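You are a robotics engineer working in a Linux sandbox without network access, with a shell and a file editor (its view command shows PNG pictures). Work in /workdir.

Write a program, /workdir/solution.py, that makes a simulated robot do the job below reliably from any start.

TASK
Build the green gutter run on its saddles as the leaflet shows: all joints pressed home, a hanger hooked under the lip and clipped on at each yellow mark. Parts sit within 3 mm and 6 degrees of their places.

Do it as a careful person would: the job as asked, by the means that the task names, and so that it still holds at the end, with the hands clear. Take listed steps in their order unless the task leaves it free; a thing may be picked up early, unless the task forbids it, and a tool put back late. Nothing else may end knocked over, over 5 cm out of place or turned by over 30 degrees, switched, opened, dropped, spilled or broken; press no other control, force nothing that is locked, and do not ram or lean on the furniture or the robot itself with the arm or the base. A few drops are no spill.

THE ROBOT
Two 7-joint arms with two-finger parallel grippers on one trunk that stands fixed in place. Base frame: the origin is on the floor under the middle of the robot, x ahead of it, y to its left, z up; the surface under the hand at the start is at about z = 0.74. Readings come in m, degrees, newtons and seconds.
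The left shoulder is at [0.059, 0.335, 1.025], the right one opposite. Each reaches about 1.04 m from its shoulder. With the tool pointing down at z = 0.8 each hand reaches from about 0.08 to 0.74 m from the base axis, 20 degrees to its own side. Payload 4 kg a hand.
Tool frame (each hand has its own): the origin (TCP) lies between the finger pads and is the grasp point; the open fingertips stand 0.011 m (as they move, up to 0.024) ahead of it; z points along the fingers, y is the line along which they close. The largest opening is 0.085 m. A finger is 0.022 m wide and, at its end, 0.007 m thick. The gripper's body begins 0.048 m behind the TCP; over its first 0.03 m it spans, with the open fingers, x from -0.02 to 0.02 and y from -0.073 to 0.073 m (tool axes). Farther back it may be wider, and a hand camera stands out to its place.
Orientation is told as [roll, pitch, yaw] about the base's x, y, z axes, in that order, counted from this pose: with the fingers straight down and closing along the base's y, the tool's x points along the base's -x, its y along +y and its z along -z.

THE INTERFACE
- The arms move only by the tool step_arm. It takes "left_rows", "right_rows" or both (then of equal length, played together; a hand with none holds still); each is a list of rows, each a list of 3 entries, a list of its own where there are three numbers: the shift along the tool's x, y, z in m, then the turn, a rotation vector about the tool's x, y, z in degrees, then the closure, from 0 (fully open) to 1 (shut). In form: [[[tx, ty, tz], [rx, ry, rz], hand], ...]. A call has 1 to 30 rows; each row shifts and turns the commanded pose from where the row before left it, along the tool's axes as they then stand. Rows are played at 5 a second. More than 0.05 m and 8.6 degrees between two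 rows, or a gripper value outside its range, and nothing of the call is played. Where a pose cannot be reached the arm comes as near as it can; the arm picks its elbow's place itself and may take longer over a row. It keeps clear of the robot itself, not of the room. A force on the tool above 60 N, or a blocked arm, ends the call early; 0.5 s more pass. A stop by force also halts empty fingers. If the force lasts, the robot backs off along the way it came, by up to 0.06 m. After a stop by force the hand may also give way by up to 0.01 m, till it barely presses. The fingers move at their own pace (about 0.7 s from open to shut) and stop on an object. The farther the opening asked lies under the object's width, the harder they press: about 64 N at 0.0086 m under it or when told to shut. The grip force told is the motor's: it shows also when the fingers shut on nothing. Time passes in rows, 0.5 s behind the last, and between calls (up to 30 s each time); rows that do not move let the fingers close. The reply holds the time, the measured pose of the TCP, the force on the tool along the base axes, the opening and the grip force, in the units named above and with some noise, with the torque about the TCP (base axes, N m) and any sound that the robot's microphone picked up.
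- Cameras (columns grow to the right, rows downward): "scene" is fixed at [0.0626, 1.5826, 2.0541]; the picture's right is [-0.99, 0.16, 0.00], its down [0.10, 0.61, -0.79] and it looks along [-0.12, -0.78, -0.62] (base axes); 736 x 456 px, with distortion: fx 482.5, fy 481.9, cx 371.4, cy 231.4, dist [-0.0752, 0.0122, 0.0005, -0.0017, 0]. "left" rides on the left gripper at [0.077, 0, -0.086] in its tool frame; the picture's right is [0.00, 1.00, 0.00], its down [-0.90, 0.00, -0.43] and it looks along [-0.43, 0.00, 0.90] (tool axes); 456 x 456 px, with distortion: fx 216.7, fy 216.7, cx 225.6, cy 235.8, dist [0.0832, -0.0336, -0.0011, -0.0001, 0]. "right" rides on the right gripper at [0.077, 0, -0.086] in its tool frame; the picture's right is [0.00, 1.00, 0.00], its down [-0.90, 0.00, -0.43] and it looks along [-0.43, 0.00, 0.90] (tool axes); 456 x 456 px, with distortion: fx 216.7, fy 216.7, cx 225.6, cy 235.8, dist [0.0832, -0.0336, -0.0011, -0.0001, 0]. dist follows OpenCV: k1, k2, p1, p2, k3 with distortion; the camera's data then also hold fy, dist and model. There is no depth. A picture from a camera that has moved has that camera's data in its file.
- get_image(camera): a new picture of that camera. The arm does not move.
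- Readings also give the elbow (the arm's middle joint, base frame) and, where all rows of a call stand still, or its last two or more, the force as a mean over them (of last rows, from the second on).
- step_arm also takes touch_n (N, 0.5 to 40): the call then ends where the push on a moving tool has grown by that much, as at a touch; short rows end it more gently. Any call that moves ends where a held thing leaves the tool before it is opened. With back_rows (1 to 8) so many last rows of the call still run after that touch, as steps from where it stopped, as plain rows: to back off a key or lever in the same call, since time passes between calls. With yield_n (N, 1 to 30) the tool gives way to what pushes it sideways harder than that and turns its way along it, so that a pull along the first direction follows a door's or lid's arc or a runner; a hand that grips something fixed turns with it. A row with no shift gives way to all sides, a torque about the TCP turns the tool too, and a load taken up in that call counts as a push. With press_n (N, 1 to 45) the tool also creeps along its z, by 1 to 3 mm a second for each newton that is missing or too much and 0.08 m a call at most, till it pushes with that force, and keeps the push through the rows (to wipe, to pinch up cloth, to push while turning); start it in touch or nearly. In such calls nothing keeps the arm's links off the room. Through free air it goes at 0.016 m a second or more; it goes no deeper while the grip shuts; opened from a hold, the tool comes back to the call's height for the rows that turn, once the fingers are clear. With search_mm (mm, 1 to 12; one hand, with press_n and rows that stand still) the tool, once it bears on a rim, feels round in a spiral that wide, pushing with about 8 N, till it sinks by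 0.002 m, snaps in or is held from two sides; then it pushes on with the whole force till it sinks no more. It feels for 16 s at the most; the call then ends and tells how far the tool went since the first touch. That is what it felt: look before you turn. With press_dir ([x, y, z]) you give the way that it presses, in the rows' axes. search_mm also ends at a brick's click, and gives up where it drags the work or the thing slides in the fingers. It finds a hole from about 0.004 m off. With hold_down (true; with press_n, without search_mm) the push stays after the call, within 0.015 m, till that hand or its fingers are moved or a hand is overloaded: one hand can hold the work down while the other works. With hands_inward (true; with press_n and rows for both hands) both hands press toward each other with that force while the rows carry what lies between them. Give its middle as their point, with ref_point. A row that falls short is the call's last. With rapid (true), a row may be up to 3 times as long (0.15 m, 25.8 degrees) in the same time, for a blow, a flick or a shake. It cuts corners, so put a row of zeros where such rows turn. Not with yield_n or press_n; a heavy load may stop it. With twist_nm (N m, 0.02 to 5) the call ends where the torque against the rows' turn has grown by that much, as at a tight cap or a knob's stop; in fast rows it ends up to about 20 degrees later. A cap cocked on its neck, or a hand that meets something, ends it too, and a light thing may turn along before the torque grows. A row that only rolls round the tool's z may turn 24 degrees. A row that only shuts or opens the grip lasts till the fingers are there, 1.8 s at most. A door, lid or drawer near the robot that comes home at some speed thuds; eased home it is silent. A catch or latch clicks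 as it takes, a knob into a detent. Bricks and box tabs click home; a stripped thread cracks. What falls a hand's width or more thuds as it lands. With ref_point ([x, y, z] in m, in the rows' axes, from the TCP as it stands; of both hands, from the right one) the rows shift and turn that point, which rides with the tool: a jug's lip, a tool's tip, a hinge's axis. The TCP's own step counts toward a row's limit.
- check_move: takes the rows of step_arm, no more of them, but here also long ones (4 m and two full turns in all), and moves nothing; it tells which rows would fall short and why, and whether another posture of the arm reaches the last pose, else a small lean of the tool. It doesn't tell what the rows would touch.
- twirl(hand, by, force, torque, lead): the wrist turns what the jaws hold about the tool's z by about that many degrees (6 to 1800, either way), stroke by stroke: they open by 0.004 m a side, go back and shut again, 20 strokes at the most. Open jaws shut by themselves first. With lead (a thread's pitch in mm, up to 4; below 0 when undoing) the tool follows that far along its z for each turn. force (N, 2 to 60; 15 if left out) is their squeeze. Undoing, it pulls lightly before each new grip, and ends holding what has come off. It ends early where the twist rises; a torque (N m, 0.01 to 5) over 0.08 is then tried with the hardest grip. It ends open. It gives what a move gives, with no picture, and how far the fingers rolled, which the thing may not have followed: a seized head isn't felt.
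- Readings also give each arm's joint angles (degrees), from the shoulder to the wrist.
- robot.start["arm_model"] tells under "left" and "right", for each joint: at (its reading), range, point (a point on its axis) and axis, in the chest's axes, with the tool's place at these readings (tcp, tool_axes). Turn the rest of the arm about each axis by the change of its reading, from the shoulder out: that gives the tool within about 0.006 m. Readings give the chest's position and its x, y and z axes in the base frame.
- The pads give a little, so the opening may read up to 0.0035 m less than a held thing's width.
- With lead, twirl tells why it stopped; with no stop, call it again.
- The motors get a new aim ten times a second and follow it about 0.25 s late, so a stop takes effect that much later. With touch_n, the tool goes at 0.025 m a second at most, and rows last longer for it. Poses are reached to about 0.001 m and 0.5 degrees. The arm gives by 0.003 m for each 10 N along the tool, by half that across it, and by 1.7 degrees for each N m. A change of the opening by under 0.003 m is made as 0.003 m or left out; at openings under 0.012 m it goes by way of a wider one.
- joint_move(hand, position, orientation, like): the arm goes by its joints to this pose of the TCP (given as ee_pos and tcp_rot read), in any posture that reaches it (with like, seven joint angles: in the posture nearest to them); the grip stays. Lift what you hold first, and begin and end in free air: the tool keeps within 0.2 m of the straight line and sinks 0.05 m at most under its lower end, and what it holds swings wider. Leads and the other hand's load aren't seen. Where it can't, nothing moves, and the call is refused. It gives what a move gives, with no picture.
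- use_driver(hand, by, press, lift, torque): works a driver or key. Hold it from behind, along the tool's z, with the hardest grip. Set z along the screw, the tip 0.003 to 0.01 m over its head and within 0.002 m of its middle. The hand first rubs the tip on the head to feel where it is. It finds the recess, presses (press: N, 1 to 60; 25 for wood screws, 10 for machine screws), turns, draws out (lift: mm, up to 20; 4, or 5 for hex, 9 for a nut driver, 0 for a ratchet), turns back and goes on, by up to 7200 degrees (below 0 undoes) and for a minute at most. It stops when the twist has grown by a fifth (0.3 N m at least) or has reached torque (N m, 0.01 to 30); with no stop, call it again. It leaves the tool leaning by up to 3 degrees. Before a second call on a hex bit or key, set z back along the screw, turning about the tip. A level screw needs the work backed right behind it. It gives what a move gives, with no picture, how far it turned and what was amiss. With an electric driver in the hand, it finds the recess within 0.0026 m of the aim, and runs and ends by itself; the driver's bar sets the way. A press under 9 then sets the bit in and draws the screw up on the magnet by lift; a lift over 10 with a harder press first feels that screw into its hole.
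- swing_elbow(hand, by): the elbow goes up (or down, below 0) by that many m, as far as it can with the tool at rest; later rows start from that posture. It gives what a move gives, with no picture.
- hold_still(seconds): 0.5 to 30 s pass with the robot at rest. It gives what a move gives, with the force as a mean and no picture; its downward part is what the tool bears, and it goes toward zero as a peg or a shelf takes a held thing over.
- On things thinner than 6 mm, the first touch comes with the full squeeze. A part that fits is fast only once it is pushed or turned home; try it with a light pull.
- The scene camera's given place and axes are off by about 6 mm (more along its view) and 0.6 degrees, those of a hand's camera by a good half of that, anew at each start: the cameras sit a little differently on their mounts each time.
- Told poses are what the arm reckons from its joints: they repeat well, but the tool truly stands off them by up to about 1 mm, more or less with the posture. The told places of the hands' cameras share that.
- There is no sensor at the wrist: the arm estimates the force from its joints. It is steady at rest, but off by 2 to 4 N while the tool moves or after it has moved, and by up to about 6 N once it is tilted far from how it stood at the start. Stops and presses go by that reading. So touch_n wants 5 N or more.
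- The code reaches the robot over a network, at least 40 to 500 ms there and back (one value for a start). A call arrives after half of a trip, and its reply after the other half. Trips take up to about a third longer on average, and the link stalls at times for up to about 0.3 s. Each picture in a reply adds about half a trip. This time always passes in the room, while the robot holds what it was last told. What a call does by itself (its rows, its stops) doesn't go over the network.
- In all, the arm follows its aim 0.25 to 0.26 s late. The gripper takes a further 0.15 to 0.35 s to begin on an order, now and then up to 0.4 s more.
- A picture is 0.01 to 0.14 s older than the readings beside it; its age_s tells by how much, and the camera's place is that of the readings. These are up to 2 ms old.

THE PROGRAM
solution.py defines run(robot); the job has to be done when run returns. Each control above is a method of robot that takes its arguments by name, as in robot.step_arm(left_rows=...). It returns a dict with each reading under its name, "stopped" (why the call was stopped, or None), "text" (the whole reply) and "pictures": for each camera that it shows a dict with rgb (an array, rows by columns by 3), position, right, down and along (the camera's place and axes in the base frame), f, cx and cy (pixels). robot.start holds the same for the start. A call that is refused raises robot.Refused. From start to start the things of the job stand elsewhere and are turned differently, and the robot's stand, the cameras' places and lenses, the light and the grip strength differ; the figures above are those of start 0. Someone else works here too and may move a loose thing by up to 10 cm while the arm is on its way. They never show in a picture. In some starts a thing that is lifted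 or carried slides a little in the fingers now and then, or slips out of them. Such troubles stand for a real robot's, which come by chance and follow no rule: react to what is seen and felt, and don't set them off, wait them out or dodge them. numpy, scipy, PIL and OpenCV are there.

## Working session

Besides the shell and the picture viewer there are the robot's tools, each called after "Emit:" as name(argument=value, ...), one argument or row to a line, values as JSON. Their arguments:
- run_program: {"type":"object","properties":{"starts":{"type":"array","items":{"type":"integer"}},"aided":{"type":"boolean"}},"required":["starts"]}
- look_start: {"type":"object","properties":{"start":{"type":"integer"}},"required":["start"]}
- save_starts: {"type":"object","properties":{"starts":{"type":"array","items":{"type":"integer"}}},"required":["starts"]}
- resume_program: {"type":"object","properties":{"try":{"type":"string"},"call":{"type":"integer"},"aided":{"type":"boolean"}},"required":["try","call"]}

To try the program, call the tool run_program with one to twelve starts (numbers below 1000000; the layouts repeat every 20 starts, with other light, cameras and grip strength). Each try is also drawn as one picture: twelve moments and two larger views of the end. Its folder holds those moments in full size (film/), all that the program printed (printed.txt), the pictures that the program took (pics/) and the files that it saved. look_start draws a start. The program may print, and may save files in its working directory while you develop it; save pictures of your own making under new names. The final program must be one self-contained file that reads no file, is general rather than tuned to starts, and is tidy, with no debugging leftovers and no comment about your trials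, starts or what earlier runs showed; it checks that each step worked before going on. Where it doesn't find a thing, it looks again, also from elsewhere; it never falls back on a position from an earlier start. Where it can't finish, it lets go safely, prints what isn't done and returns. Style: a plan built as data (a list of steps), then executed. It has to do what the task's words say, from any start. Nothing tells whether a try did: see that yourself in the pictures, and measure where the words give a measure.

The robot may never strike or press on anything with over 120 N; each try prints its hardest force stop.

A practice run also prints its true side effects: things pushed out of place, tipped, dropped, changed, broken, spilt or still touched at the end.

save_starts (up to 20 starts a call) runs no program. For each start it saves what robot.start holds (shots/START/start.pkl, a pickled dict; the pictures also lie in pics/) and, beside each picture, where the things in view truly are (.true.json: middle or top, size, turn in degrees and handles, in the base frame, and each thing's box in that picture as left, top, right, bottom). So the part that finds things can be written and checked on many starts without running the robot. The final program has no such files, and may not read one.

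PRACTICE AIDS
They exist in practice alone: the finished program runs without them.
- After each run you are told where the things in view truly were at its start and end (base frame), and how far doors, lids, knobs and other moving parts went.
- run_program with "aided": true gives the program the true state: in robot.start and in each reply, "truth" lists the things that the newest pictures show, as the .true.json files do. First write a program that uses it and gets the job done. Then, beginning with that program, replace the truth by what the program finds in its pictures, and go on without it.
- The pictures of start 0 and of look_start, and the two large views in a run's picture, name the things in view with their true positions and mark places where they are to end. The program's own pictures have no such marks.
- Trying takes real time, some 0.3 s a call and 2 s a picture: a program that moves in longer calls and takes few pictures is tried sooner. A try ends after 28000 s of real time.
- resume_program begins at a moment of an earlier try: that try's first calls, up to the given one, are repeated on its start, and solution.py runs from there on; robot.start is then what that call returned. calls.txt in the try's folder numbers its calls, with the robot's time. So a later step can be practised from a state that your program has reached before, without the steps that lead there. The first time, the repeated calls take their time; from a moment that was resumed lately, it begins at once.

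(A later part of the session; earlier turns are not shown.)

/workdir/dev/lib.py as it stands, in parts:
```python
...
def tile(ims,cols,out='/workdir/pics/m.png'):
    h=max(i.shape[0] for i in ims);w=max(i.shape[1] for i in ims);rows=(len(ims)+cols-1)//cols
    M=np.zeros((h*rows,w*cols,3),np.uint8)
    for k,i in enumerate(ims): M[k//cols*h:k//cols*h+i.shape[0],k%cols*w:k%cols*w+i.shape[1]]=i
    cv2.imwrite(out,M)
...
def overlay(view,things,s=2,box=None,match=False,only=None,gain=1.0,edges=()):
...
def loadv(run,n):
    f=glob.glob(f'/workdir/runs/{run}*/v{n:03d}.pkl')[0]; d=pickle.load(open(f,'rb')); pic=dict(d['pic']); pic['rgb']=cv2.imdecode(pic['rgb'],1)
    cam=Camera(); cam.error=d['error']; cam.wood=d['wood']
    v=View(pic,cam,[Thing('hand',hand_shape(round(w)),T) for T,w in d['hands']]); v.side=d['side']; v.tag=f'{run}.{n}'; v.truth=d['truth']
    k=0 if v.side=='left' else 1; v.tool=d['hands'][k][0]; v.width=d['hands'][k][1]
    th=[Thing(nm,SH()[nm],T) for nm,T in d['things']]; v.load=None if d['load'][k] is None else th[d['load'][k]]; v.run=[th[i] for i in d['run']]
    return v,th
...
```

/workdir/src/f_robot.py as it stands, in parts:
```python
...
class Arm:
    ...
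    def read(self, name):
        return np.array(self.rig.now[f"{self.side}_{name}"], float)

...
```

```bash
cd /workdir; cat src/c_camera.py src/d_fit.py src/e_search.py
```

```text
# ---------------------------------------------------------------- pictures

TONES = np.array([[1 / 3, 1, -0.5], [1 / 3, 0, 1], [1 / 3, -1, -0.5]], np.float32)  # light, warm, green
WOOD_TONE = vec(0, 0.5, 0.05)


def sample(image, uv):
    """The image's values at these pixel positions."""
    flat = uv.reshape(-1, 2).astype(np.float32)
    grid = np.resize(flat, (len(flat) // 1000 + 1, 1000, 2))
    values = cv2.remap(image, grid, None, cv2.INTER_LINEAR, borderMode=cv2.BORDER_REPLICATE)
    return values.reshape(-1, *image.shape[2:])[:len(flat)].reshape(uv.shape[:-1] + image.shape[2:])


class Camera:
    """What has been learnt of a hand's camera: its error on the mount, and how it shows the board's wood."""

    def __init__(self):
        self.error = np.zeros(6)
        self.wood = None


class View:
    """One picture, with the things that were close to the lens when it was taken."""

    def __init__(self, picture, camera, near=()):
        self.camera, self.near = camera, list(near)
        self.rgb = np.asarray(picture["rgb"], np.float32)
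        axes = Rot.from_matrix(np.column_stack([picture[name] for name in ("right", "down", "along")]))
        self.told = pose(1000 * np.array(picture["position"]), axes.as_matrix())
        self.lens = np.array([[picture["f"], 0, picture["cx"]],
                              [0, picture.get("fy", picture["f"]), picture["cy"]], [0, 0, 1]], float)
        self.dist = np.array(picture.get("dist", np.zeros(5)), float)
        self.raw_tones = np.log(cv2.GaussianBlur(self.rgb, (0, 0), 0.6) + 6) @ TONES
        self.blue = np.log(cv2.GaussianBlur(self.rgb[..., 2], (0, 0), 0.6) + 6)  # wood is dark in it, wire light
        if camera.wood is None:
            camera.wood = self.wood_tone()

    @property
    def T(self):
        return self.told @ screw(self.camera.error)

    @property
    def tones(self):
        return self.raw_tones - self.camera.wood.astype(np.float32)

    def wood_tone(self):
        tones, tone = self.raw_tones.reshape(-1, 3), WOOD_TONE
        tones = tones[tones[:, 0] > 4.2]
        for reach in (0.25, 0.15, 0.1, 0.1):
            like = tones[np.hypot(tones[:, 1] - tone[1], 2 * (tones[:, 2] - tone[2])) < reach]
            if len(like) < 500:
                return WOOD_TONE + (5, 0, 0)
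            tone = np.median(like, axis=0)
        return tone

    def pixels(self, points):
        seen = apply(inv(self.T), points)
        x, y = np.moveaxis(seen[..., :2] / np.maximum(seen[..., 2:], 1e-3), -1, 0)
        k1, k2, p1, p2, k3 = self.dist
        r2 = np.minimum(x * x + y * y, 2.6)
        gain = 1 + r2 * (k1 + r2 * (k2 + r2 * k3))
        u = x * gain + 2 * p1 * x * y + p2 * (r2 + 2 * x * x)
        v = y * gain + 2 * p2 * x * y + p1 * (r2 + 2 * y * y)
        return np.stack([u, v], -1) * self.lens.diagonal()[:2] + self.lens[:2, 2]

    def rays(self, uv):
        flat = cv2.undistortPointsIter(uv.reshape(-1, 1, 2).astype(float), self.lens, self.dist,
                                       None, None, (3, 20, 1e-6)).reshape(-1, 2)
        return np.c_[flat, np.ones(len(flat))] @ self.T[:3, :3].T

    def on_level(self, uv, z):
        eye, rays = self.T[:3, 3], self.rays(uv)
        return eye + rays * (z - eye[2]) / rays[:, 2:]

    def shows(self, uv, margin=0):
        return np.all((uv >= margin) & (uv <= vec(*self.rgb.shape[1::-1]) - 1 - margin), axis=-1)


def grain_map(view, grid):
    """The wood's grain as seen on a level grid of points, and where it is seen well."""
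    uv = view.pixels(grid)
    tones = sample(view.tones, uv)
    smooth = cv2.GaussianBlur(tones, (0, 0), 1.2)
    steep = unit(view.T[:3, 3] - grid)[..., 2] > 0.6
    wood = view.shows(uv, 2) & steep & (np.hypot(smooth[..., 1], 2 * smooth[..., 2]) < 0.2) & (smooth[..., 0] > -0.7)
    return smooth[..., 0] - cv2.GaussianBlur(tones[..., 0], (0, 0), 3.5), wood.astype(np.uint8)


def best_shift(patch, area):
    """Where the patch lies in the area, from its middle, and a weight that tells in which directions that is sure."""
    fit = cv2.matchTemplate(area, patch, cv2.TM_CCOEFF_NORMED).astype(float)
    i, j = np.unravel_index(fit.argmax(), fit.shape)
    if fit[i, j] < 0.7 or min(i, j) == 0 or max(i, j) == len(fit) - 1:
        return None
    q = fit[i - 1:i + 2, j - 1:j + 2]
    mixed = (q[2, 2] + q[0, 0] - q[2, 0] - q[0, 2]) / 4
    bend = -np.array([[q[2, 1] + q[0, 1] - 2 * q[1, 1], mixed], [mixed, q[1, 2] + q[1, 0] - 2 * q[1, 1]]])
    if np.linalg.eigvalsh(bend)[0] < 1e-3:
        return None
    slope = vec(q[2, 1] - q[0, 1], q[1, 2] - q[1, 0]) / 2
    return vec(i, j) - len(fit) // 2 + np.linalg.solve(bend, slope), np.linalg.cholesky(bend / np.trace(bend)).T


def calibrate(camera, views, grid, level):
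    """Finds the camera's error on its mount by making the board's grain agree between views.

    Returns the height of the board's top."""
    half = 12
    for reach in (9, 3, 2):
        grid[..., 2] = level
        maps, wide = [grain_map(view, grid) for view in views], half + reach
        clear = [cv2.erode(wood, np.ones((2 * half + 9,) * 2), borderValue=0) for _, wood in maps]
        pairs = []
        for a in range(len(views)):
            for b in range(a):
                for i, j in 10 * np.argwhere((clear[a] & clear[b])[wide:-wide:10, wide:-wide:10]) + wide:
                    found = best_shift(maps[a][0][i - half:i + half + 1, j - half:j + half + 1],
                                       maps[b][0][i - wide:i + wide + 1, j - wide:j + wide + 1])
                    if found:
                        moved = grid[i, j] + found[0] @ (grid[[1, 0], [0, 1]] - grid[0, 0])
                        pairs.append(((a, b), (views[a].pixels(grid[i, j]), views[b].pixels(moved)), found[1]))
        if len(pairs) < 40:
            raise Trouble("the board's grain is not seen well enough to calibrate a camera")
        owner, uv, weight = (np.array(column) for column in zip(*pairs))
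        axes = unit(grid[[1, 0], [0, 1]] - grid[0, 0])

        def misfit(x):
            camera.error, places = x[:6], np.zeros((len(pairs), 2, 3))
            for k in np.unique(owner):
                places[owner == k] = views[k].on_level(uv[owner == k], x[6])
            gaps = (places[:, 0] - places[:, 1]) @ axes.T
            return np.r_[np.einsum("nij,nj->ni", weight, gaps).ravel(), x[:3] * 0.03, x[3:6] * 15]

        x = least_squares(misfit, np.r_[camera.error, level], loss="cauchy", f_scale=reach / 8, x_scale="jac").x
        camera.error, level = x[:6], x[6]
    return level


# ---------------------------------------------------------------- fitting shapes to pictures

# Usual tone of each stuff next to the board's wood (light, warm, green), and its spread.
TONE = np.array([(-0.1, 0, 0), (-0.75, -0.5, 0.21), (-0.48, -0.5, -0.08), (0.25, -0.46, -0.06), (-0.1, -0.33, -0.05),
                 (0.2, -0.42, -0.06), (-1.1, -0.42, -0.06), (0, -0.15, 0.08), (-1.15, -0.46, -0.07), (-0.15, -0.43, -0.06)])
SPREAD = np.array([(0.3, 0.06, 0.015), (0.4, 0.2, 0.05), (0.25, 0.07, 0.015), (0.3, 0.07, 0.015), (0.3, 0.1, 0.02),
                   (0.35, 0.06, 0.015), (0.35, 0.1, 0.03), (0.3, 0.1, 0.03), (0.25, 0.08, 0.02), (1.0, 0.1, 0.03)])


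class Thing:
    def __init__(self, name, shape, T=None):
        self.name, self.shape, self.T = name, shape, T

    @property
    def middle(self):
        return apply(self.T, self.shape.middle)


def cast(eye, rays, things):
    """The stuff that each ray meets first, at which multiple of its length, and the number of that thing."""
    rays = rays.astype(np.float32)
    stuff, depth, owner = np.full(len(rays), ELSE), np.full(len(rays), np.inf, np.float32), np.full(len(rays), -1)
    for number, thing in enumerate(things):
        shape, back = thing.shape, inv(thing.T)
        corners, local = shape.faces - apply(back, eye), (rays @ back[:3, :3].T).astype(np.float32)
        low, high = (f(corners, axis=(0, 1)) / (local + 1e-9) for f in (np.min, np.max))
        near = np.flatnonzero(np.maximum(low, high).min(axis=1) >= np.minimum(low, high).max(axis=1).clip(0) - 1e-3)
        if not len(near):
            continue
        height = np.einsum("ij,ij->i", corners[:, 0], shape.normals)
        walls = unit(np.cross(corners, np.roll(corners, -1, axis=1))) * np.sign(height)[:, None, None]
        inside = np.ones((len(near), len(corners)), bool)
        for side in range(4):
            inside &= local[near] @ walls[:, side].T.astype(np.float32) >= -1e-4
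        ray, face = np.nonzero(inside & (np.abs(height) > 1e-3))
        ray = near[ray]
        far = height[face] / np.einsum("ij,ij->i", local[ray], shape.normals[face])
        far[shape.stuff[face, 0] == WOOD] *= 1.015  # what lies flat on wood is seen in front of it
        order = np.argsort(-far)
        order = order[(far[order] > 0.05) & (far[order] < depth[ray[order]])]
        ray, face = ray[order], face[order]
        depth[ray], owner[ray], stuff[ray] = far[order], number, shape.stuff[face, (height[face] > 0).astype(int)]
    return stuff, depth, owner


class Outline:
    """The points of a thing's edges that a view should show, with the stuff on either side of each."""

    def __init__(self, view, thing, others):
        self.view = view
        scene, eye = [thing, *others, *view.near], view.T[:3, 3]
        points, tangents = apply(thing.T, thing.shape.edge), thing.shape.tangent @ thing.T[:3, :3].T
        uv = view.pixels(points)
        along = view.pixels(points + 0.5 * tangents) - uv
        kept = np.flatnonzero(view.shows(uv, 5) & (np.linalg.norm(along, axis=1) > 0.08))
        rays = points[kept] - eye
        aside = unit(np.cross(rays, tangents[kept])) * np.linalg.norm(rays, axis=1)[:, None] / view.lens[0, 0]
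        stuff, depth, owner = (np.reshape(a, (2, -1)) for a in cast(eye, np.r_[rays - 0.1 * aside, rays + 0.1 * aside], scene))
        a, b = stuff
        sharp = np.linalg.norm((TONE[b] - TONE[a]) / np.hypot(SPREAD[a], SPREAD[b]), axis=1) > 1.3
        good = sharp & (depth.min(axis=0) > 0.99) & (owner == 0).any(axis=0)
        kept, rays, aside, stuff = kept[good], rays[good], aside[good], stuff[:, good]
        wide = cast(eye, np.r_[rays - 2 * aside, rays + 2 * aside], scene)[0].reshape(2, -1)
        good = (wide == stuff).all(axis=0)
        self.index = kept = kept[good]
        self.points, self.stuff = points[kept], stuff[:, good]
        normals = unit(along[kept]) @ np.array([[0, 1], [-1, 0]])
        toward = view.pixels(points[kept] + aside[good]) - uv[kept]
        self.normals = normals * np.sign(np.sum(normals * toward, axis=1))[:, None]

    def match(self, move, reach):
        """Looks across each edge for the step between its two stuffs: where it is, and how clear (0 to 1)."""
        uv = self.view.pixels(apply(move, self.points))
        steps = np.arange(-2 * reach - 4, 2 * reach + 5) / 2
        a, b = self.stuff
        gap = TONE[b] - TONE[a]
        axis = gap / (SPREAD[a] ** 2 + SPREAD[b] ** 2)
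        axis /= np.sum(axis * gap, axis=1)[:, None]
        tones = sample(self.view.tones, uv[:, None] + steps[:, None] * self.normals[:, None])
        level = np.einsum("nsk,nk->ns", tones - TONE[a][:, None], axis).clip(-0.3, 1.3)
        rise = (level[:, 8:] + level[:, 6:-2] - level[:, 2:-6] - level[:, :-8]) / 2
        best = np.argmax(rise * (1 - 0.3 * (steps[4:-4] / reach) ** 2), axis=1)
        clear = rise[np.arange(len(best)), best].clip(0, 1)
        uv = uv + steps[4 + best, None] * self.normals
        colours = sample(self.view.rgb, uv[:, None] + np.linspace(-2, 2, 9)[:, None] * self.normals[:, None])
        change = colours[:, -1] - colours[:, 0]
        share = np.einsum("nsk,nk->ns", colours - colours[:, :1], change) / (np.sum(change ** 2, axis=1)[:, None] + 1)
        finer = 2 - (share.clip(0, 1).sum(axis=1) - 0.5) / 2
        return uv + finer.clip(-1, 1)[:, None] * self.normals, clear


class Rings:
    """The points of a cage's wire rings that a view should show. They serve in place of its outline."""

    def __init__(self, view, thing, others):
        self.view, eye, a = view, view.T[:3, 3], np.linspace(0, 2 * np.pi, 48, endpoint=False)
        points, ahead = (apply(thing.T, [(r * np.cos(b), r * np.sin(b), z) for r, z in thing.shape.rings for b in a + by])
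                         for by in (0, 0.01))
        uv = view.pixels(points)
        kept = view.shows(uv, 5) & (cast(eye, points - eye, [*others, *view.near])[1] > 0.99)
        self.points, self.normals = points[kept], unit(view.pixels(ahead) - uv)[kept] @ np.array([[0, 1], [-1, 0]])

    def match(self, move, reach):
        """Looks across each ring for a thin light line: where it is, and how clear (0 to 1)."""
        uv, steps = self.view.pixels(apply(move, self.points)), np.arange(-4 * reach - 10, 4 * reach + 11) / 4
        across = uv[:, None] + steps[:, None] * self.normals[:, None]
        level = sum(sample(self.view.blue, across + by * self.normals[:, None, ::-1] * (1, -1)) for by in (-1.5, 0, 1.5)) / 3
        ridge = level[:, 10:-10] - 0.7 * np.maximum(level[:, 20:], level[:, :-20]) - 0.3 * np.minimum(level[:, 20:], level[:, :-20])
        best = np.argmax(ridge * (1 - 0.3 * (steps[10:-10] / reach) ** 2), axis=1)
        return uv + steps[10 + best, None] * self.normals, (ridge[np.arange(len(best)), best] / 0.15).clip(0, 1)


def fit(things, views, others, slack, frame=None, reaches=(6, 3, 2), doubt=0):
    """Moves things, as one, until their edges agree with the views; returns the share of edges that then do.

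    slack tells how far they may be from where they were thought to be: along and about the frame's axes.
    doubt is a number of edge points that count as disagreeing, so that a few good ones prove nothing."""
    frame = pose(things[0].middle) if frame is None else frame
    slack, x = np.r_[slack[:3], np.radians(slack[3:])], np.zeros(6)
    scene = [*things, *(other for other in others if other not in things)]
    for reach in reaches:
        outlines = [(Rings if thing.shape.rings else Outline)(view, thing, [other for other in scene if other is not thing])
                    for view in views for thing in things]
        outlines, undo = [o for o in outlines if len(o.points)], inv(frame @ screw(x))
        if not outlines:
            return 0.0
        for _ in range(2):
            found = [o.match(frame @ screw(x) @ undo, reach) for o in outlines]
            clear = np.concatenate([c for _, c in found])

            def gaps(six):
                move = frame @ screw(six) @ undo
                return np.concatenate([np.sum((o.view.pixels(apply(move, o.points)) - uv) * o.normals, axis=1)
                                       for o, (uv, _) in zip(outlines, found)])

            gap = gaps(x)
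            slope = np.column_stack([(gaps(x + 1e-4 * e) - gap) / 1e-4 for e in np.eye(6)])
            step = np.zeros(6)
            for spread in np.geomspace(reach, reach / 3, 5):
                weight = 0.3 * (clear - 0.2).clip(0) / (1 + ((gap + slope @ step) / spread) ** 2) ** 2
                step = -np.linalg.solve(slope.T * weight @ slope + np.diag(slack ** -2),
                                        slope.T @ (weight * gap) + x / slack ** 2)
            x, gap = x + step, gap + slope @ step
        for thing in things:
            thing.T = frame @ screw(x) @ undo @ thing.T
    fit.n = len(gap)  # DEV
    across, agree = unit(slope[:, :3]), (clear > 0.4) & (np.abs(gap) < 1.2)
    shares = eigh(across.T * agree @ across + 0.5 * np.eye(3), across.T @ across + (2 + doubt) * np.eye(3), eigvals_only=True)
    return float(shares[:2].mean())


def best_fit(things, starts, views, others, slack, enough=0.7, **how):
    """Fits from several starting poses and keeps the best."""
    tried = []
    for start in starts:
        for thing, T in zip(things, start):
            thing.T = T
        tried.append((fit(things, views, others, slack, **how), [thing.T for thing in things]))
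        if tried[-1][0] > enough:
            break
    best_fit.all = [round(a, 2) for a, _ in tried]  # DEV
    agree, poses = max(tried, key=lambda entry: entry[0])
    for thing, T in zip(things, poses):
        thing.T = T
    return agree


def yellow_marks(gutter, views, others):
    """Where along a gutter the marks on the inside of its back wall are."""
    ys = np.arange(gutter.shape.cloud[:, 1].min() + 5, gutter.shape.cloud[:, 1].max() - 5, 0.5)
    wall = apply(gutter.T, [[(GUTTER[2][0], y, z) for z in (20, 30, 40, 50)] for y in ys])
    total, count = np.zeros((2, len(ys)))
    for view in views:
        eye, uv = view.T[:3, 3], view.pixels(wall)
        stuff, depth, _ = cast(eye, wall.reshape(-1, 3) - eye, [gutter, *others, *view.near])
        weight = view.shows(uv, 3) & ((stuff == GREY) & (depth > 0.99)).reshape(uv.shape[:2])
        weight = weight * ((unit(wall - eye) @ gutter.T[:3, 0]) > 0.15)
        total += np.sum(weight * sample(view.tones, uv)[..., 1], axis=1)
        count += weight.sum(axis=1)
    warm = total / count.clip(1)
    warm = np.where(count > 1, warm - np.median(warm[count > 1] if count.max() > 1 else 0), 0)
    runs, number = label(warm > 0.12)
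    return [float(np.average(ys[runs == k], weights=warm[runs == k] - 0.12)) for k in range(1, number + 1)
            if 5 < np.sum(runs == k) < 24 and warm[runs == k].max() > 0.22]


def edge_field(view):
    """The strength and direction of the edge at each pixel, whichever of its sides is the lighter."""
    image = cv2.GaussianBlur(view.raw_tones * np.float32((1, 1, 2)), (0, 0), 0.8)
    slope = cv2.Sobel(image, -1, 1, 0) / 16 + 1j * cv2.Sobel(image, -1, 0, 1) / 8
    doubled = np.sum(slope ** 2, axis=-1)
    doubled = doubled / (np.abs(doubled) ** 0.75 + 0.03 ** 1.5)
    return np.float32(np.dstack([doubled.real, doubled.imag]))


class Likeness:
    """How a part looked in the hand when it was gripped. Later pictures show how it has moved in the fingers."""

    def __init__(self, view, part):
        eye, (rows, columns) = view.T[:3, 3], view.rgb.shape[:2]
        rays = 100 * view.rays(np.stack(np.meshgrid(np.arange(columns), np.arange(rows)), -1))
        _, depth, owner = (a.reshape(rows, columns) for a in cast(eye, rays, [part, *view.near]))
        depth = cv2.erode(np.where(owner == 0, depth, 9), np.ones((7, 7)))
        clear = (depth < 9) & (cv2.dilate(np.uint8(owner > 0), np.ones((13, 13))) == 0)
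        edges = edge_field(view)[clear]
        kept = np.argsort(-np.linalg.norm(edges, axis=1))[:2500]
        self.points = apply(inv(part.T), eye + rays[clear.ravel()][kept] * depth[clear][kept, None])
        self.edges = edges[kept]

    def follow(self, view, part, tool):
        """Moves the part between the pads to where it matches the view; returns how well it then does."""
        field, points = edge_field(view), apply(inv(tool) @ part.T, self.points)
        fall = unit(-tool[2, [0, 2]])

        def move(x):
            slide = x[0] * fall + x[1] * vec(fall[1], -fall[0])
            return at(slide[0], 0, slide[1]) @ turn("y", x[2])

        def match(x):
            edges = sample(field, view.pixels(apply(tool @ move(x), points)))
            return np.sum(edges * self.edges) / np.linalg.norm(edges) / np.linalg.norm(self.edges)

        start = max((vec(slide, 0, 0) for slide in np.arange(-2, 36, 0.5)), key=match)
        best = minimize(lambda x: 0.02 * np.hypot(x[1], x[2]) - match(x), start, method="Nelder-Mead",
                        options={"initial_simplex": start + 0.7 * np.tri(4, 3, -1), "xatol": 0.05}).x
        part.T = tool @ move(best) @ inv(tool) @ part.T
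        Likeness.info = best, 0  # DEV
        return match(best)

# ---------------------------------------------------------------- searching

KINDS = ((WIRE,), (GREEN,), (GREY,), (METAL, WIRE, WHITE), (BLACK, HAND))  # stuffs that look alike
KIND = np.array([next((k for k, kind in enumerate(KINDS) if stuff in kind), -1) for stuff in range(len(TONE))])


class Search:
    """A box of cells, each with how much the views agree that it holds each kind of stuff.

    What the known things hide or account for is left out."""

    def __init__(self, views, known, low, high, cell=3.5):
        self.views, self.known, self.low, self.cell = views, list(known), low, cell
        cells = np.stack(np.meshgrid(*(np.arange(a, b, cell) for a, b in zip(low, high)), indexing="ij"), -1)
        total, count = np.zeros((*cells.shape[:3], len(KINDS)), np.float32), np.zeros(cells.shape[:3], np.float32)
        for view in views:
            eye, (rows, columns) = view.T[:3, 3], view.rgb.shape[:2]
            rays = unit(view.rays(np.stack(np.meshgrid(np.arange(1, columns, 3), np.arange(1, rows, 3)), -1)))
            stuff, depth, _ = (a.reshape((rows + 1) // 3, -1) for a in cast(eye, 100 * rays, [*known, *view.near]))
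            odds = (1 + np.sum(((view.tones[:, :, None] - TONE) / SPREAD) ** 2, axis=-1) / 5) ** -4 / SPREAD.prod(axis=1)
            like = np.stack([odds[..., kind].sum(axis=-1) / odds.sum(axis=-1) for kind in KINDS], -1)
            lines = cv2.morphologyEx(view.blue, cv2.MORPH_TOPHAT, np.ones((5, 5)))
            like[..., KIND[WIRE]] = (cv2.medianBlur(cv2.GaussianBlur(lines, (0, 0), 1.5), 5) / 0.08 - 0.5).clip(0, 1)
            told = cv2.dilate(np.float32(np.dstack([np.isin(stuff, kind) for kind in KINDS])), np.ones((3, 3)))
            like = np.float32(like * (1 - cv2.resize(told, (columns, rows))))
            uv = view.pixels(cells)
            seen = view.shows(uv) & (np.linalg.norm(cells - eye, axis=-1) < 6 + sample(100 * depth.clip(0, 20), uv / 3))
            total[seen] += sample(like, uv[seen])
            count += seen
        mean = np.moveaxis(total, -1, 0) / np.maximum(count, min(len(views), 2))
        field = [level - 0.8 * cv2.GaussianBlur(level, (0, 0), 15 / cell) for level in np.ascontiguousarray(mean ** 1.5)]
        self.field = np.pad(field, ((0, 0), (1, 1), (1, 1), (1, 1)), constant_values=-0.1)

    def guesses(self, shape, level, count=8):
        """The likeliest poses of a shape: upright on this level, or with no level, turned any way."""
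        rng, field, upright = np.random.default_rng(0), self.field, level is not None
        picked = rng.permutation(len(shape.cloud))[:400]
        cloud = np.float32(shape.cloud[picked] - shape.middle)
        normals, kinds = shape.normals[shape.cloud_face[picked]], KIND[shape.stuff[shape.cloud_face[picked]]]

        def scores(turns, places, n):
            matrices, places = np.float32(turns.as_matrix()), np.float32((places - self.low) / self.cell + 1.5)
            out = []
            for part in np.array_split(np.arange(len(places)), len(places) // 2000 + 1):
                cells = (matrices[part] @ (cloud[:n].T / self.cell) + places[part, :, None]).astype(int)
                upper = np.where(matrices[part, 2] @ normals[:n].T > 0.2, kinds[:n, 0], kinds[:n, 1])
                index = np.ravel_multi_index((upper, *cells.swapaxes(0, 1)), field.shape, mode="clip")
                out.append(field.take(index).mean(axis=1))
            return np.concatenate(out)

        n = 150000 if upright else 600000
        odds = field[np.bincount(kinds[:, 1]).argmax()].clip(0).ravel().astype(float) ** 2 + 1e-12
        spots = np.column_stack(np.unravel_index(rng.choice(len(odds), n, p=odds / odds.sum()), field.shape[1:]))
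        turns = Rot.from_euler("z", rng.uniform(0, 7, (n, 1))) if upright else Rot.from_quat(rng.normal(size=(n, 4)))
        places = self.low + (spots - 1) * self.cell - turns.apply(cloud[rng.integers(len(cloud), size=n)])
        if upright:
            places[:, 2] = level + shape.middle[2] - shape.cloud[:, 2].min()
        best = np.argsort(-scores(turns, places, 80))[:300]
        turns, places, parent = turns[best], places[best], np.repeat(np.arange(300), 16)
        for size in (10, 7, 5, 4, 3, 2, 1.5, 1):
            tries = rng.normal(size=(len(parent), 6)) * size * ((1, 1, 0, 0, 0, 0.015) if upright else (1, 1, 1, 0.03, 0.03, 0.03))
            tries[::16] = 0
            turns, places = Rot.from_rotvec(tries[:, 3:]) * turns[parent], places[parent] + tries[:, :3]
            score = scores(turns, places, 400).reshape(300, 16)
            best = score.argmax(axis=1) + 16 * np.arange(300)
            turns, places, score = turns[best], places[best], score.max(axis=1)
        found = []
        for k in np.argsort(-score):
            T = pose(places[k], turns[k].as_matrix()) @ at(*-shape.middle)
            for guess in (T, T @ at(*shape.middle) @ turn("z", 180) @ at(*-shape.middle)):
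                if len(found) < count and all(shape.gap(guess, other) > 15 for other in found):
                    found.append(guess)
        return found

    def find(self, things, level=None):
        """Puts the first thing, and the others at the same pose, where they agree best with the views."""
        slack = vec(8, 8, 8, 12, 12, 12) if level is None else vec(6, 6, 0.1, 0.5, 0.5, 8)
        starts = [[guess] * len(things) for guess in self.guesses(things[0].shape, level)]
        return best_fit(things, starts, self.views, self.known, slack, reaches=(9, 5, 3, 2), doubt=6)

    def strike_out(self, thing):
        """Takes a thing that has been found out of the search."""
        self.known.append(thing)
        cells = np.unique(((apply(thing.T, thing.shape.cloud) - self.low) / self.cell + 1.5).astype(int), axis=0)
        for step in np.ndindex(5, 5, 5):
            x, y, z = (cells + step - 2).clip(0, np.array(self.field.shape[1:]) - 1).T
            self.field[:, x, y, z] = self.field[:, x, y, z].clip(None, 0)
```

```bash
cd /workdir; cat dev/lib.py dev/ed.py dev/lg.sh dev/tl.py; ls runs | tail -30; nproc; ls start0/pics
```

```text
import glob,pickle,time,sys,os
os.chdir('/workdir')
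for _f in sorted(glob.glob('/workdir/src/[a-y]_*.py')): exec(compile(open(_f).read(),_f,'exec'),globals())
np.set_printoptions(suppress=True,precision=2,linewidth=170)
def truth(T,name): return [t for t in T if name in t['name']]
def tile(ims,cols,out='/workdir/pics/m.png'):
    h=max(i.shape[0] for i in ims);w=max(i.shape[1] for i in ims);rows=(len(ims)+cols-1)//cols
    M=np.zeros((h*rows,w*cols,3),np.uint8)
    for k,i in enumerate(ims): M[k//cols*h:k//cols*h+i.shape[0],k%cols*w:k%cols*w+i.shape[1]]=i
    cv2.imwrite(out,M)
import functools
hand_shape=functools.lru_cache(None)(hand_shape)
def shapes(): return dict(long=gutter_shape(LONG,HOLE),short=gutter_shape(SHORT),joiner=joiner_shape(),lcap=cap_shape(-1),rcap=cap_shape(1),hanger=hanger_shape(),outlet=outlet_shape(),strainer=strainer_shape(),board=board_shape())
def true_things(T,S):
    out=[]
    for t in T:
        n=t['name']; c=np.array(t['centre'])*1000; yaw=t.get('yaw',0)
        if 'long' in n: out.append(Thing('long',S['long'],pose(c)@turn('z',yaw+90)@at(0,0,-45)))
        elif 'short' in n: out.append(Thing('short',S['short'],pose(c)@turn('z',yaw)@at(0,0,-45)))
        elif 'joiner' in n: out.append(Thing('joiner',S['joiner'],pose(c)@turn('z',yaw)@at(0,0,-43)))
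        elif 'left-hand' in n: out.append(Thing('lcap',S['lcap'],pose(c)@at(0,7,-43)))
        elif 'right-hand' in n: out.append(Thing('rcap',S['rcap'],pose(c)@at(0,-7,-43)))
        elif 'hanger' in n: out.append(Thing('hanger',S['hanger'],pose(c)@turn('z',yaw+90)@at(0,0,-21)))
        elif 'outlet' in n: out.append(Thing('outlet',S['outlet'],pose(c)@at(0,0,-16.5)))
        elif 'strainer' in n: out.append(Thing('strainer',S['strainer'],pose(c)@at(0,0,-37.5)))
    return out
def handthings(hands): return [Thing('hand',hand_shape(round(w)),pose(p,R)) for p,R,w in hands]
def load_survey(f,S):
    d=pickle.load(open(f,'rb')); G=d['G']; cf=f.replace('.pkl','_cal.pkl')
    cams=pickle.load(open(cf,'rb')) if os.path.exists(cf) else {}
    views=[]; out={}
    for side in ('left','right'):
        cam=Camera(); vs=[View(v['pic'],cam,handthings(v['hands'])) for v in d['views'] if v['side']==side]
        if side in cams: cam.error,z=cams[side]
        else:
            xs,ys=np.meshgrid(np.arange(-245,105.),np.arange(-545,345.),indexing='ij'); grid=np.stack([xs+G[0],ys+G[1],0*xs],-1)
            z=calibrate(cam,vs[1:],grid,752.)
        out[side]=(cam.error,z); cam.level=z
        for i,v in enumerate(vs): v.side=side; v.tag=f'{side[0]}{i}'
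        views+=vs
    pickle.dump(out,open(cf,'wb'))
    T=list(d['start'])
    for v in d['views']:
        for t in v['truth'] or []:
            if not any(t['name']==u['name'] and t['centre']==u['centre'] for u in T): T.append(t)
    th=true_things(T,S); th.append(Thing('board',S['board'],at(round(G[0]/10)*10,G[1],788)))
    return views,th,G
PAL=np.array([(60,140,200),(0,160,0),(130,110,110),(255,200,200),(255,0,255),(255,255,255),(0,0,0),(0,255,255),(0,0,160),(70,70,70)],np.uint8)
def render(view,things,step=1):
    u,v=np.meshgrid(np.arange(0,456,step),np.arange(0,456,step)); rays=view.rays(np.stack([u,v],-1))*100
    st=np.concatenate([cast(view.T[:3,3],r,things+view.near)[0] for r in np.array_split(rays,20)])
    return st.reshape(u.shape)
def overlay(view,things,s=2,box=None,match=False,only=None,gain=1.0,edges=()):
    x0,y0,x1,y1=box or (0,0,456,456)
    im=cv2.resize((255*(view.rgb[y0:y1,x0:x1,::-1]/255)**(1/gain)).astype(np.uint8),None,fx=s,fy=s,interpolation=cv2.INTER_CUBIC)
    def dot(uv,c,r=1):
        for p in uv: cv2.circle(im,tuple(np.round(((p-(x0,y0)+0.5)*s-0.5)*8).astype(int)),int(r*8),c,-1,cv2.LINE_AA,3)
    for t in things:
        if only and t.name not in only: continue
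        o=Outline(view,t,[x for x in things if x is not t])
        if not len(o.points): continue
        p=view.pixels(o.points)
        if match:
            uv,c=o.match(np.eye(4),2); ok=(c>0.4)&(np.linalg.norm(uv-p,axis=1)<1); dot(p[ok],(0,255,255),0.6); dot(p[~ok],(0,0,255),0.6)
        else: dot(p,(0,0,255),0.6)
    for t in edges: dot(view.pixels(apply(t.T,t.shape.edge)).clip(-50,500),(255,255,0),0.5)
    cv2.putText(im,getattr(view,'tag',''),(4,16),0,0.55,(0,255,255),1)
    return im
def load_close(f,views,side=None):
    d=pickle.load(open(f,'rb')); p=np.array(d['pic']['position'])*1000
    r=d.get('read',{})
    if side is None:
        side=min(('left','right'),key=lambda s:np.linalg.norm(np.array(r[s+'_ee_pos'])*1000-p)) if 'left_ee_pos' in r else None
    v=View(d['pic'],next(v.camera for v in views if v.side==(side or 'left'))); v.side=side; v.tag=f.split('/')[-1][:-4]; v.truth=d.get('truth')
    E=np.eye(4); E[:3,:3]=np.array([[0,1,0],[-0.9026,0,-0.4305],[-0.4305,0,0.9026]]).T; E[:3,3]=(77,0,-86)
    v.tool=v.told@inv(E); v.near=[Thing('hand',hand_shape(85),v.tool)]
    return v
def around(view,t,pad=12):
    uv=view.pixels(apply(t.T,t.shape.cloud)); a=(uv.min(0)-pad).clip(0,456).astype(int); b=(uv.max(0)+pad).clip(0,456).astype(int); return (a[0],a[1],b[0],b[1])
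def zoom(view,th,t,size=600,**k):
    b=around(view,t); s=size/max(b[2]-b[0],b[3]-b[1]); return overlay(view,th,s,b,**k)
SIDE4=dict(h_s0='left',h_s1='left',h_top='left',j_top='right',j_y90='right',j_y90b='right',l_end='right',l_end2='left',l_top='left',lc_top='left',o_s1='left',o_s2='left',rc_in='right',rc_in2='right',rc_out='right',rc_top='right',s_end0='right',s_end1='right',sad_top='right',w_s='left',w_top='left')

# ---- v-files of runs
_SH={}
def SH():
    if not _SH:
        s=shapes(); _SH.update({'board':s['board'],'long gutter':s['long'],'short gutter':s['short'],'joiner':s['joiner'],'hanger':s['hanger'],'outlet':s['outlet'],'strainer':s['strainer'],'left cap':s['lcap'],'right cap':s['rcap']})
    return _SH
def loadv(run,n):
    f=glob.glob(f'/workdir/runs/{run}*/v{n:03d}.pkl')[0]; d=pickle.load(open(f,'rb')); pic=dict(d['pic']); pic['rgb']=cv2.imdecode(pic['rgb'],1)
    cam=Camera(); cam.error=d['error']; cam.wood=d['wood']
    v=View(pic,cam,[Thing('hand',hand_shape(round(w)),T) for T,w in d['hands']]); v.side=d['side']; v.tag=f'{run}.{n}'; v.truth=d['truth']
    k=0 if v.side=='left' else 1; v.tool=d['hands'][k][0]; v.width=d['hands'][k][1]
    th=[Thing(nm,SH()[nm],T) for nm,T in d['things']]; v.load=None if d['load'][k] is None else th[d['load'][k]]; v.run=[th[i] for i in d['run']]
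    return v,th
def tr(v,t):
    N={'long gutter':'long','short gutter':'short','left cap':'left-hand','right cap':'right-hand'}
    c=[u for u in v.truth or [] if N.get(t.name,t.name) in u['name']]
    return min(c,key=lambda u:np.linalg.norm(np.array(u['centre'])*1000-t.middle)) if c else None
def sub(f,a,b,n=1):
    f='/workdir/'+f; s=open(f).read(); assert s.count(a)>=1,(f,a); assert n==0 or s.count(a)==1,('many',f,a); open(f,'w').write(s.replace(a,b))
def between(f,a,z,b):
    "replace from a up to (not including) z"
    f='/workdir/'+f; s=open(f).read(); i=s.index(a); j=s.index(z,i+1) if z else len(s); open(f,'w').write(s[:i]+b+s[j:])
#!/bin/bash
# lg.sh RUN_start from to : compact log by call number
f=$(ls -d /workdir/runs/$1*|head -1)/log.txt
awk -v a=$2 -v b=$3 '/^#/{n=substr($1,2)+0} n>=a&&n<=b' $f | grep -v " look " | sed -E 's/\[ +/[/g; s/ +/ /g; s/ \]/]/g; s/long gutter/run/' | cut -c1-${4:-200}
import pickle,glob,sys,numpy as np
run,name=sys.argv[1:3]; last=None
for f in sorted(glob.glob(f'/workdir/runs/{run}*/v*.pkl'),key=lambda f:int(f.split('/v')[-1][:-4])):
    T=pickle.load(open(f,'rb'))['truth'] or []
    g=[t for t in T if 'long' in t['name']]
    for t in T:
        if name in t['name']:
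            c=(np.array(t['centre'])*1000).round().astype(int).tolist(); val=(c,t.get('yaw'),t.get('tilt'))
            if val!=last: print(f.split('/')[-1],val,'rel',(np.array(c)-np.array(g[0]['centre'])*1000).round() if g else ''); last=val
042_start7
043_start7
044_start7
045_start2
045_start21
045_start23
045_start25
045_start7
045_start9
046_start21
047_start21
048_start21
048_start22
049_start21
049_start22
049_start24
049_start26
050_start21
051_start22
051_start24
052_start24
053_start3
053_start4
053_start5
053_start6
054_start4
055_start12
055_start14
055_start15
055_start8
2
000_left.json
000_left.png
000_right.json
000_right.png
000_scene.json
000_scene.png
```

```bash
cd /workdir; grep -n "===\|!!!" runs/055_start8/log.txt | cut -c1-150 | head -70
```

```text
1:=== find the board and the parts (state 0)
41:=== press the joiner onto the long gutter (state 23)
59:!!! put_joiner Trouble the joiner has slipped out of the hand
76:=== press the joiner onto the long gutter (state 47)
131:=== press the short gutter into the joiner (state 90)
225:!!! put_short Trouble the short gutter does not snap
240:=== press the short gutter into the joiner (state 173)
271:=== find the yellow marks (state 199)
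277:=== hook and clip on hanger 1 (state 201)
324:=== hook and clip on hanger 2 (state 233)
375:=== hook and clip on hanger 3 (state 269)
423:=== press the outlet into its hole (state 302)
474:=== set the strainer into the outlet (state 338)
515:=== press on the left cap (state 364)
589:!!! put_cap Trouble the left cap does not snap
668:=== press on the left cap (state 485)
715:=== press on the right cap (state 520)
756:=== set the run in its place on the saddles (state 552)
```

```bash
cd /workdir; dev/lg.sh 055_start8 364 410 190; cat > /tmp/a.py <<'E'
exec(open('/workdir/dev/lib.py').read())
ims=[]
for run,n in (('055_start8',374),('055_start8',382),('055_start8',385),('053_start5',436)):
    v,th=loadv(run,n); ims.append(overlay(v,th,1.6,only=['left cap','right cap'],gain=1.3))
tile(ims,2)
E
python3 /tmp/a.py
```

```text
 fit 0.57 n144 strainer [23.4 21. 20.7] [1. -2.2 0.6] moved[-0.1 0.8 -1.7] err[-0.6 1. -1.3] y14.0 t0
=== press on the left cap (state 364)
--- put_cap ['left cap'] real 802
--- take [] real 802
#365 [606] L[11.7 19. 111.8][0.5 -9.8 180.5] F[0 1 -1] w84.9 d0.3 
#366 [609] L[-45.4 318.4 98.][-30.4 0.4 179.7] F[-2 0 -1] w84.9 d2.0 
 fit 0.60 n92 left cap [2. 267.6 11.2] [-1.1 0.1 0.5] moved[-0.2 -0.2 0.] err[-0. 0.6 -0.8] y-180.0 t93
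#368 [611] L[21.8 276.3 90.5][-0.9 0.1 180.7] F[-1 -1 1] w84.9 d1.0 
#369 [613] L[22.2 276.2 90.7][-0.9 0.1 180.7] F[1 0 -1] w20.1 d0.5 
#370 [614] L[22.5 275. 87.][-0.9 0.1 180.7] F[-1 2 0] w20.1 d0.7 
#371 [615] L[21.6 275.7 87.1][-1.4 0.1 180.2] F[1 3 -1] w20.1 d0.5 
#372 [617] L[21.3 274.1 45.3][-1.4 0.1 180.2] F[1 1 0] w20.1 d0.7 
#373 [618] L[22.3 274. 45.1][-1.5 0.1 180.1] F[1 1 0] w2.5 d0.7 
#375 [621] R[-191. -548. 250.2][0.1 -0.2 179.9] F[-1 1 2] w85.3 d0.5 
#376 [625] R[8.4 -379.7 119.7][0. 0.1 89.9] F[0 1 2] w85.3 d0.7 
 fit 0.81 n97 run [3.3 1.8 44.7] [0. 0. -0.1] moved[0.7 1.7 0.] err[0.3 1.8 -0.3] y-90.0 t0
#378 [627] R[9.9 -379.2 24.8][0. -0. 89.8] F[1 1 0] w85.3 d0.6 
#379 [629] R[9.9 -379.6 -5.1][0. -0. 89.8] F[-1 0 1] w85.3 d0.9 
#380 [631] R[9.7 -370.4 -5.2][0. -0. 89.9] F[1 0 0] w85.3 d0.7 
#381 [633] L[23.7 186.9 75.3][-0.4 0.2 179.6] F[0 1 -2] w2.5 d0.5 
 follow 0.62 [-2.1 -0.7 -0.2] left cap [2.4 180.8 43.5] [-0.4 0.3 -0.4] err[-1.6 -0.2 8.5] y180.0 t90
 fit 0.43 n88 run [3.9 0.3 44.7] [0. 0. -0.2] moved[0.6 -1.5 0.] err[0.9 0.3 -0.3] y-90.0 t0
#383 [634] L[24.3 185.3 73.][0.2 -0.3 179.6] F[0 1 0] w2.5 d0.7 
#384 [635] L[25.2 185.5 72.5][0.2 -0.3 180.1] F[0 2 -1] w2.5 d0.4 
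 follow 0.60 [0.5 -0.1 0.] left cap [4.2 179.6 39.9] [0.2 -0.2 0.1] err[-2.8 0.6 7.9] y-180.0 t90
 fit 0.40 n76 run [4. 0.1 44.7] [0. 0. -0.2] moved[0.1 -0.3 -0.] err[1. 0.1 -0.3] y-90.0 t0
#386 [636] L[25.4 185.5 73.7][-0.4 0.2 179.6] F[-2 2 -1] w2.5 d0.6 
#387 [638] L[25.2 162.6 72.1][0.2 -0.3 180.] F[2 0 -3] w2.5 d1.2 
#388 [640] L[25.4 162.8 76.6][0.2 -0.3 180.1] F[1 1 -4] w2.5 d1.3 
--- squeeze ['left cap'] real 861
#389 [641] L[24.8 159.2 76.6][-0. -0.3 179.6] F[1 0 -4] w2.5 d1.2 R[10.7 -366.9 -4.9][0.1 -0. 89.9] F[0 0 0] w85.3 d1.1 
#390 [642] L[25.8 158.8 76.7][0.5 -0.1 179.7] F[2 6 -3] w2.5 d3.7 R[9.9 -366.1 -4.7][0.2 0.1 90.1] F[0 -4 0] w85.3 d3.8 
#391 [644] L[26.2 158.7 76.7][0.4 -0.2 179.8] F[1 9 -2] w2.5 d7.5 R[9.8 -365.8 -4.8][0.4 0. 90.2] F[0 -9 0] w85.3 d7.5 
#392 [645] L[26.6 158.5 77.1][0.6 -0. 179.9] F[1 12 -1] w2.5 d11.3 R[9.6 -365.8 -4.9][0.5 0.1 90.2] F[0 -14 0] w85.3 d11.5 
#393 [646] L[26.6 158.4 77.1][0.6 -0.1 180.1] F[-1 17 0] w2.8 d15.1 R[9.6 -365.7 -4.9][0.6 0.1 90.2] F[-1 -19 0] w85.3 d15.4 
#394 [648] L[26.8 158.4 77.3][0.5 0. 180.] F[-1 21 -1] w2.8 d19.1 R[9.7 -365.7 -5.1][0.8 0.1 90.1] F[-2 -24 0] w85.3 d19.4 
#395 [649] L[26.7 158.4 77.2][0.5 -0.1 180.] F[-1 24 1] w2.8 d23.1 R[9.7 -365.7 -5.1][0.9 0. 90.1] F[-2 -28 0] w85.3 d23.4 
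#396 [650] L[26.8 158.2 77.3][0.6 0. 180.1] F[-3 29 1] w2.8 d26.9 R[9.7 -365.7 -5.1][1. 0.1 90.1] F[-1 -32 0] w85.3 d27.4 
#397 [652] L[27.1 158.1 77.5][0.6 0.1 180.] F[-4 34 2] w2.8 d30.8 R[9.7 -365.6 -5.1][1.1 0.1 90.] F[-2 -37 1] w85.3 d31.3 
#398 [653] L[27.4 158.1 77.5][0.7 0.1 179.9] F[-7 36 3] w2.8 d34.8 R[9.7 -365.8 -5.1][0.9 0.1 90.] F[-1 -40 1] w85.3 d35.4 
#399 [655] L[27.7 159.1 77.1][0.8 -0. 179.7] F[0 1 -1] w2.5 d39.8 R[9.7 -364.9 -4.9][1. 0.1 90.2] F[0 1 1] w85.3 d38.5 stopped in row 4 (left hand): the arm was blocked; the commanded pose i
#400 [656] L[27.8 158.3 76.9][0.8 -0. 179.7] F[0 0 0] w2.5 d0.8 R[9.7 -366.3 -5.1][0.3 0.1 90.2] F[0 0 0] w85.3 d1.4 
#401 [658] L[27.8 158.5 81.4][1. -0.1 179.7] F[0 1 -5] w2.5 d0.6 
--- squeeze ['left cap'] real 926
#402 [659] L[28.2 158.3 80.9][1.1 -0.1 179.7] F[0 4 -4] w2.5 d2.8 R[10.1 -365.9 -5.2][0.4 0.1 90.3] F[-1 -3 0] w85.3 d4.5 
#403 [660] L[29. 158.2 81.2][1. -0. 179.7] F[1 8 -2] w2.5 d6.4 R[9.8 -365.7 -5.1][0.5 0.1 90.2] F[0 -8 1] w85.3 d8.0 
#404 [662] L[29.3 158.2 81.2][1.1 -0. 179.7] F[2 12 -3] w2.8 d10.0 R[9.7 -365.6 -5.2][0.6 0.1 90.2] F[0 -12 1] w85.3 d11.5 
#405 [663] L[29.8 157.6 81.8][1.4 -0. 179.8] F[2 16 -2] w2.8 d13.0 R[9.7 -365.6 -5.2][0.8 0.1 90.1] F[-1 -16 1] w85.3 d15.0 
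#406 [664] L[30. 157.5 81.8][1.3 0.1 179.9] F[0 20 -1] w2.8 d16.1 R[9.5 -365.6 -5.3][0.9 0.1 90.1] F[-1 -20 1] w85.3 d18.3 
#407 [666] L[29.8 157.5 81.6][1.2 -0. 179.8] F[1 24 -1] w2.8 d19.6 R[9.5 -365.6 -5.3][1. 0. 90.1] F[-2 -24 1] w85.3 d21.8 
#408 [667] L[30. 157.4 81.7][1.1 0.1 179.8] F[0 28 1] w2.8 d23.1 R[9.4 -365.6 -5.3][1.1 0.1 90.] F[-2 -29 1] w85.3 d25.4 
#409 [668] L[30.3 157.2 81.8][1.3 0.2 179.9] F[-2 32 1] w2.8 d26.1 R[9.3 -365.5 -5.3][1.2 0.2 90.] F[-3 -33 2] w85.3 d28.5 
#410 [670] L[30.9 157.6 82.3][1.3 -0.1 179.8] F[-1 32 2] w2.8 d29.9 R[9.1 -365.3 -5.4][1.3 -0.1 89.8] F[-3 -37 2] w85.3 d31.7 
```

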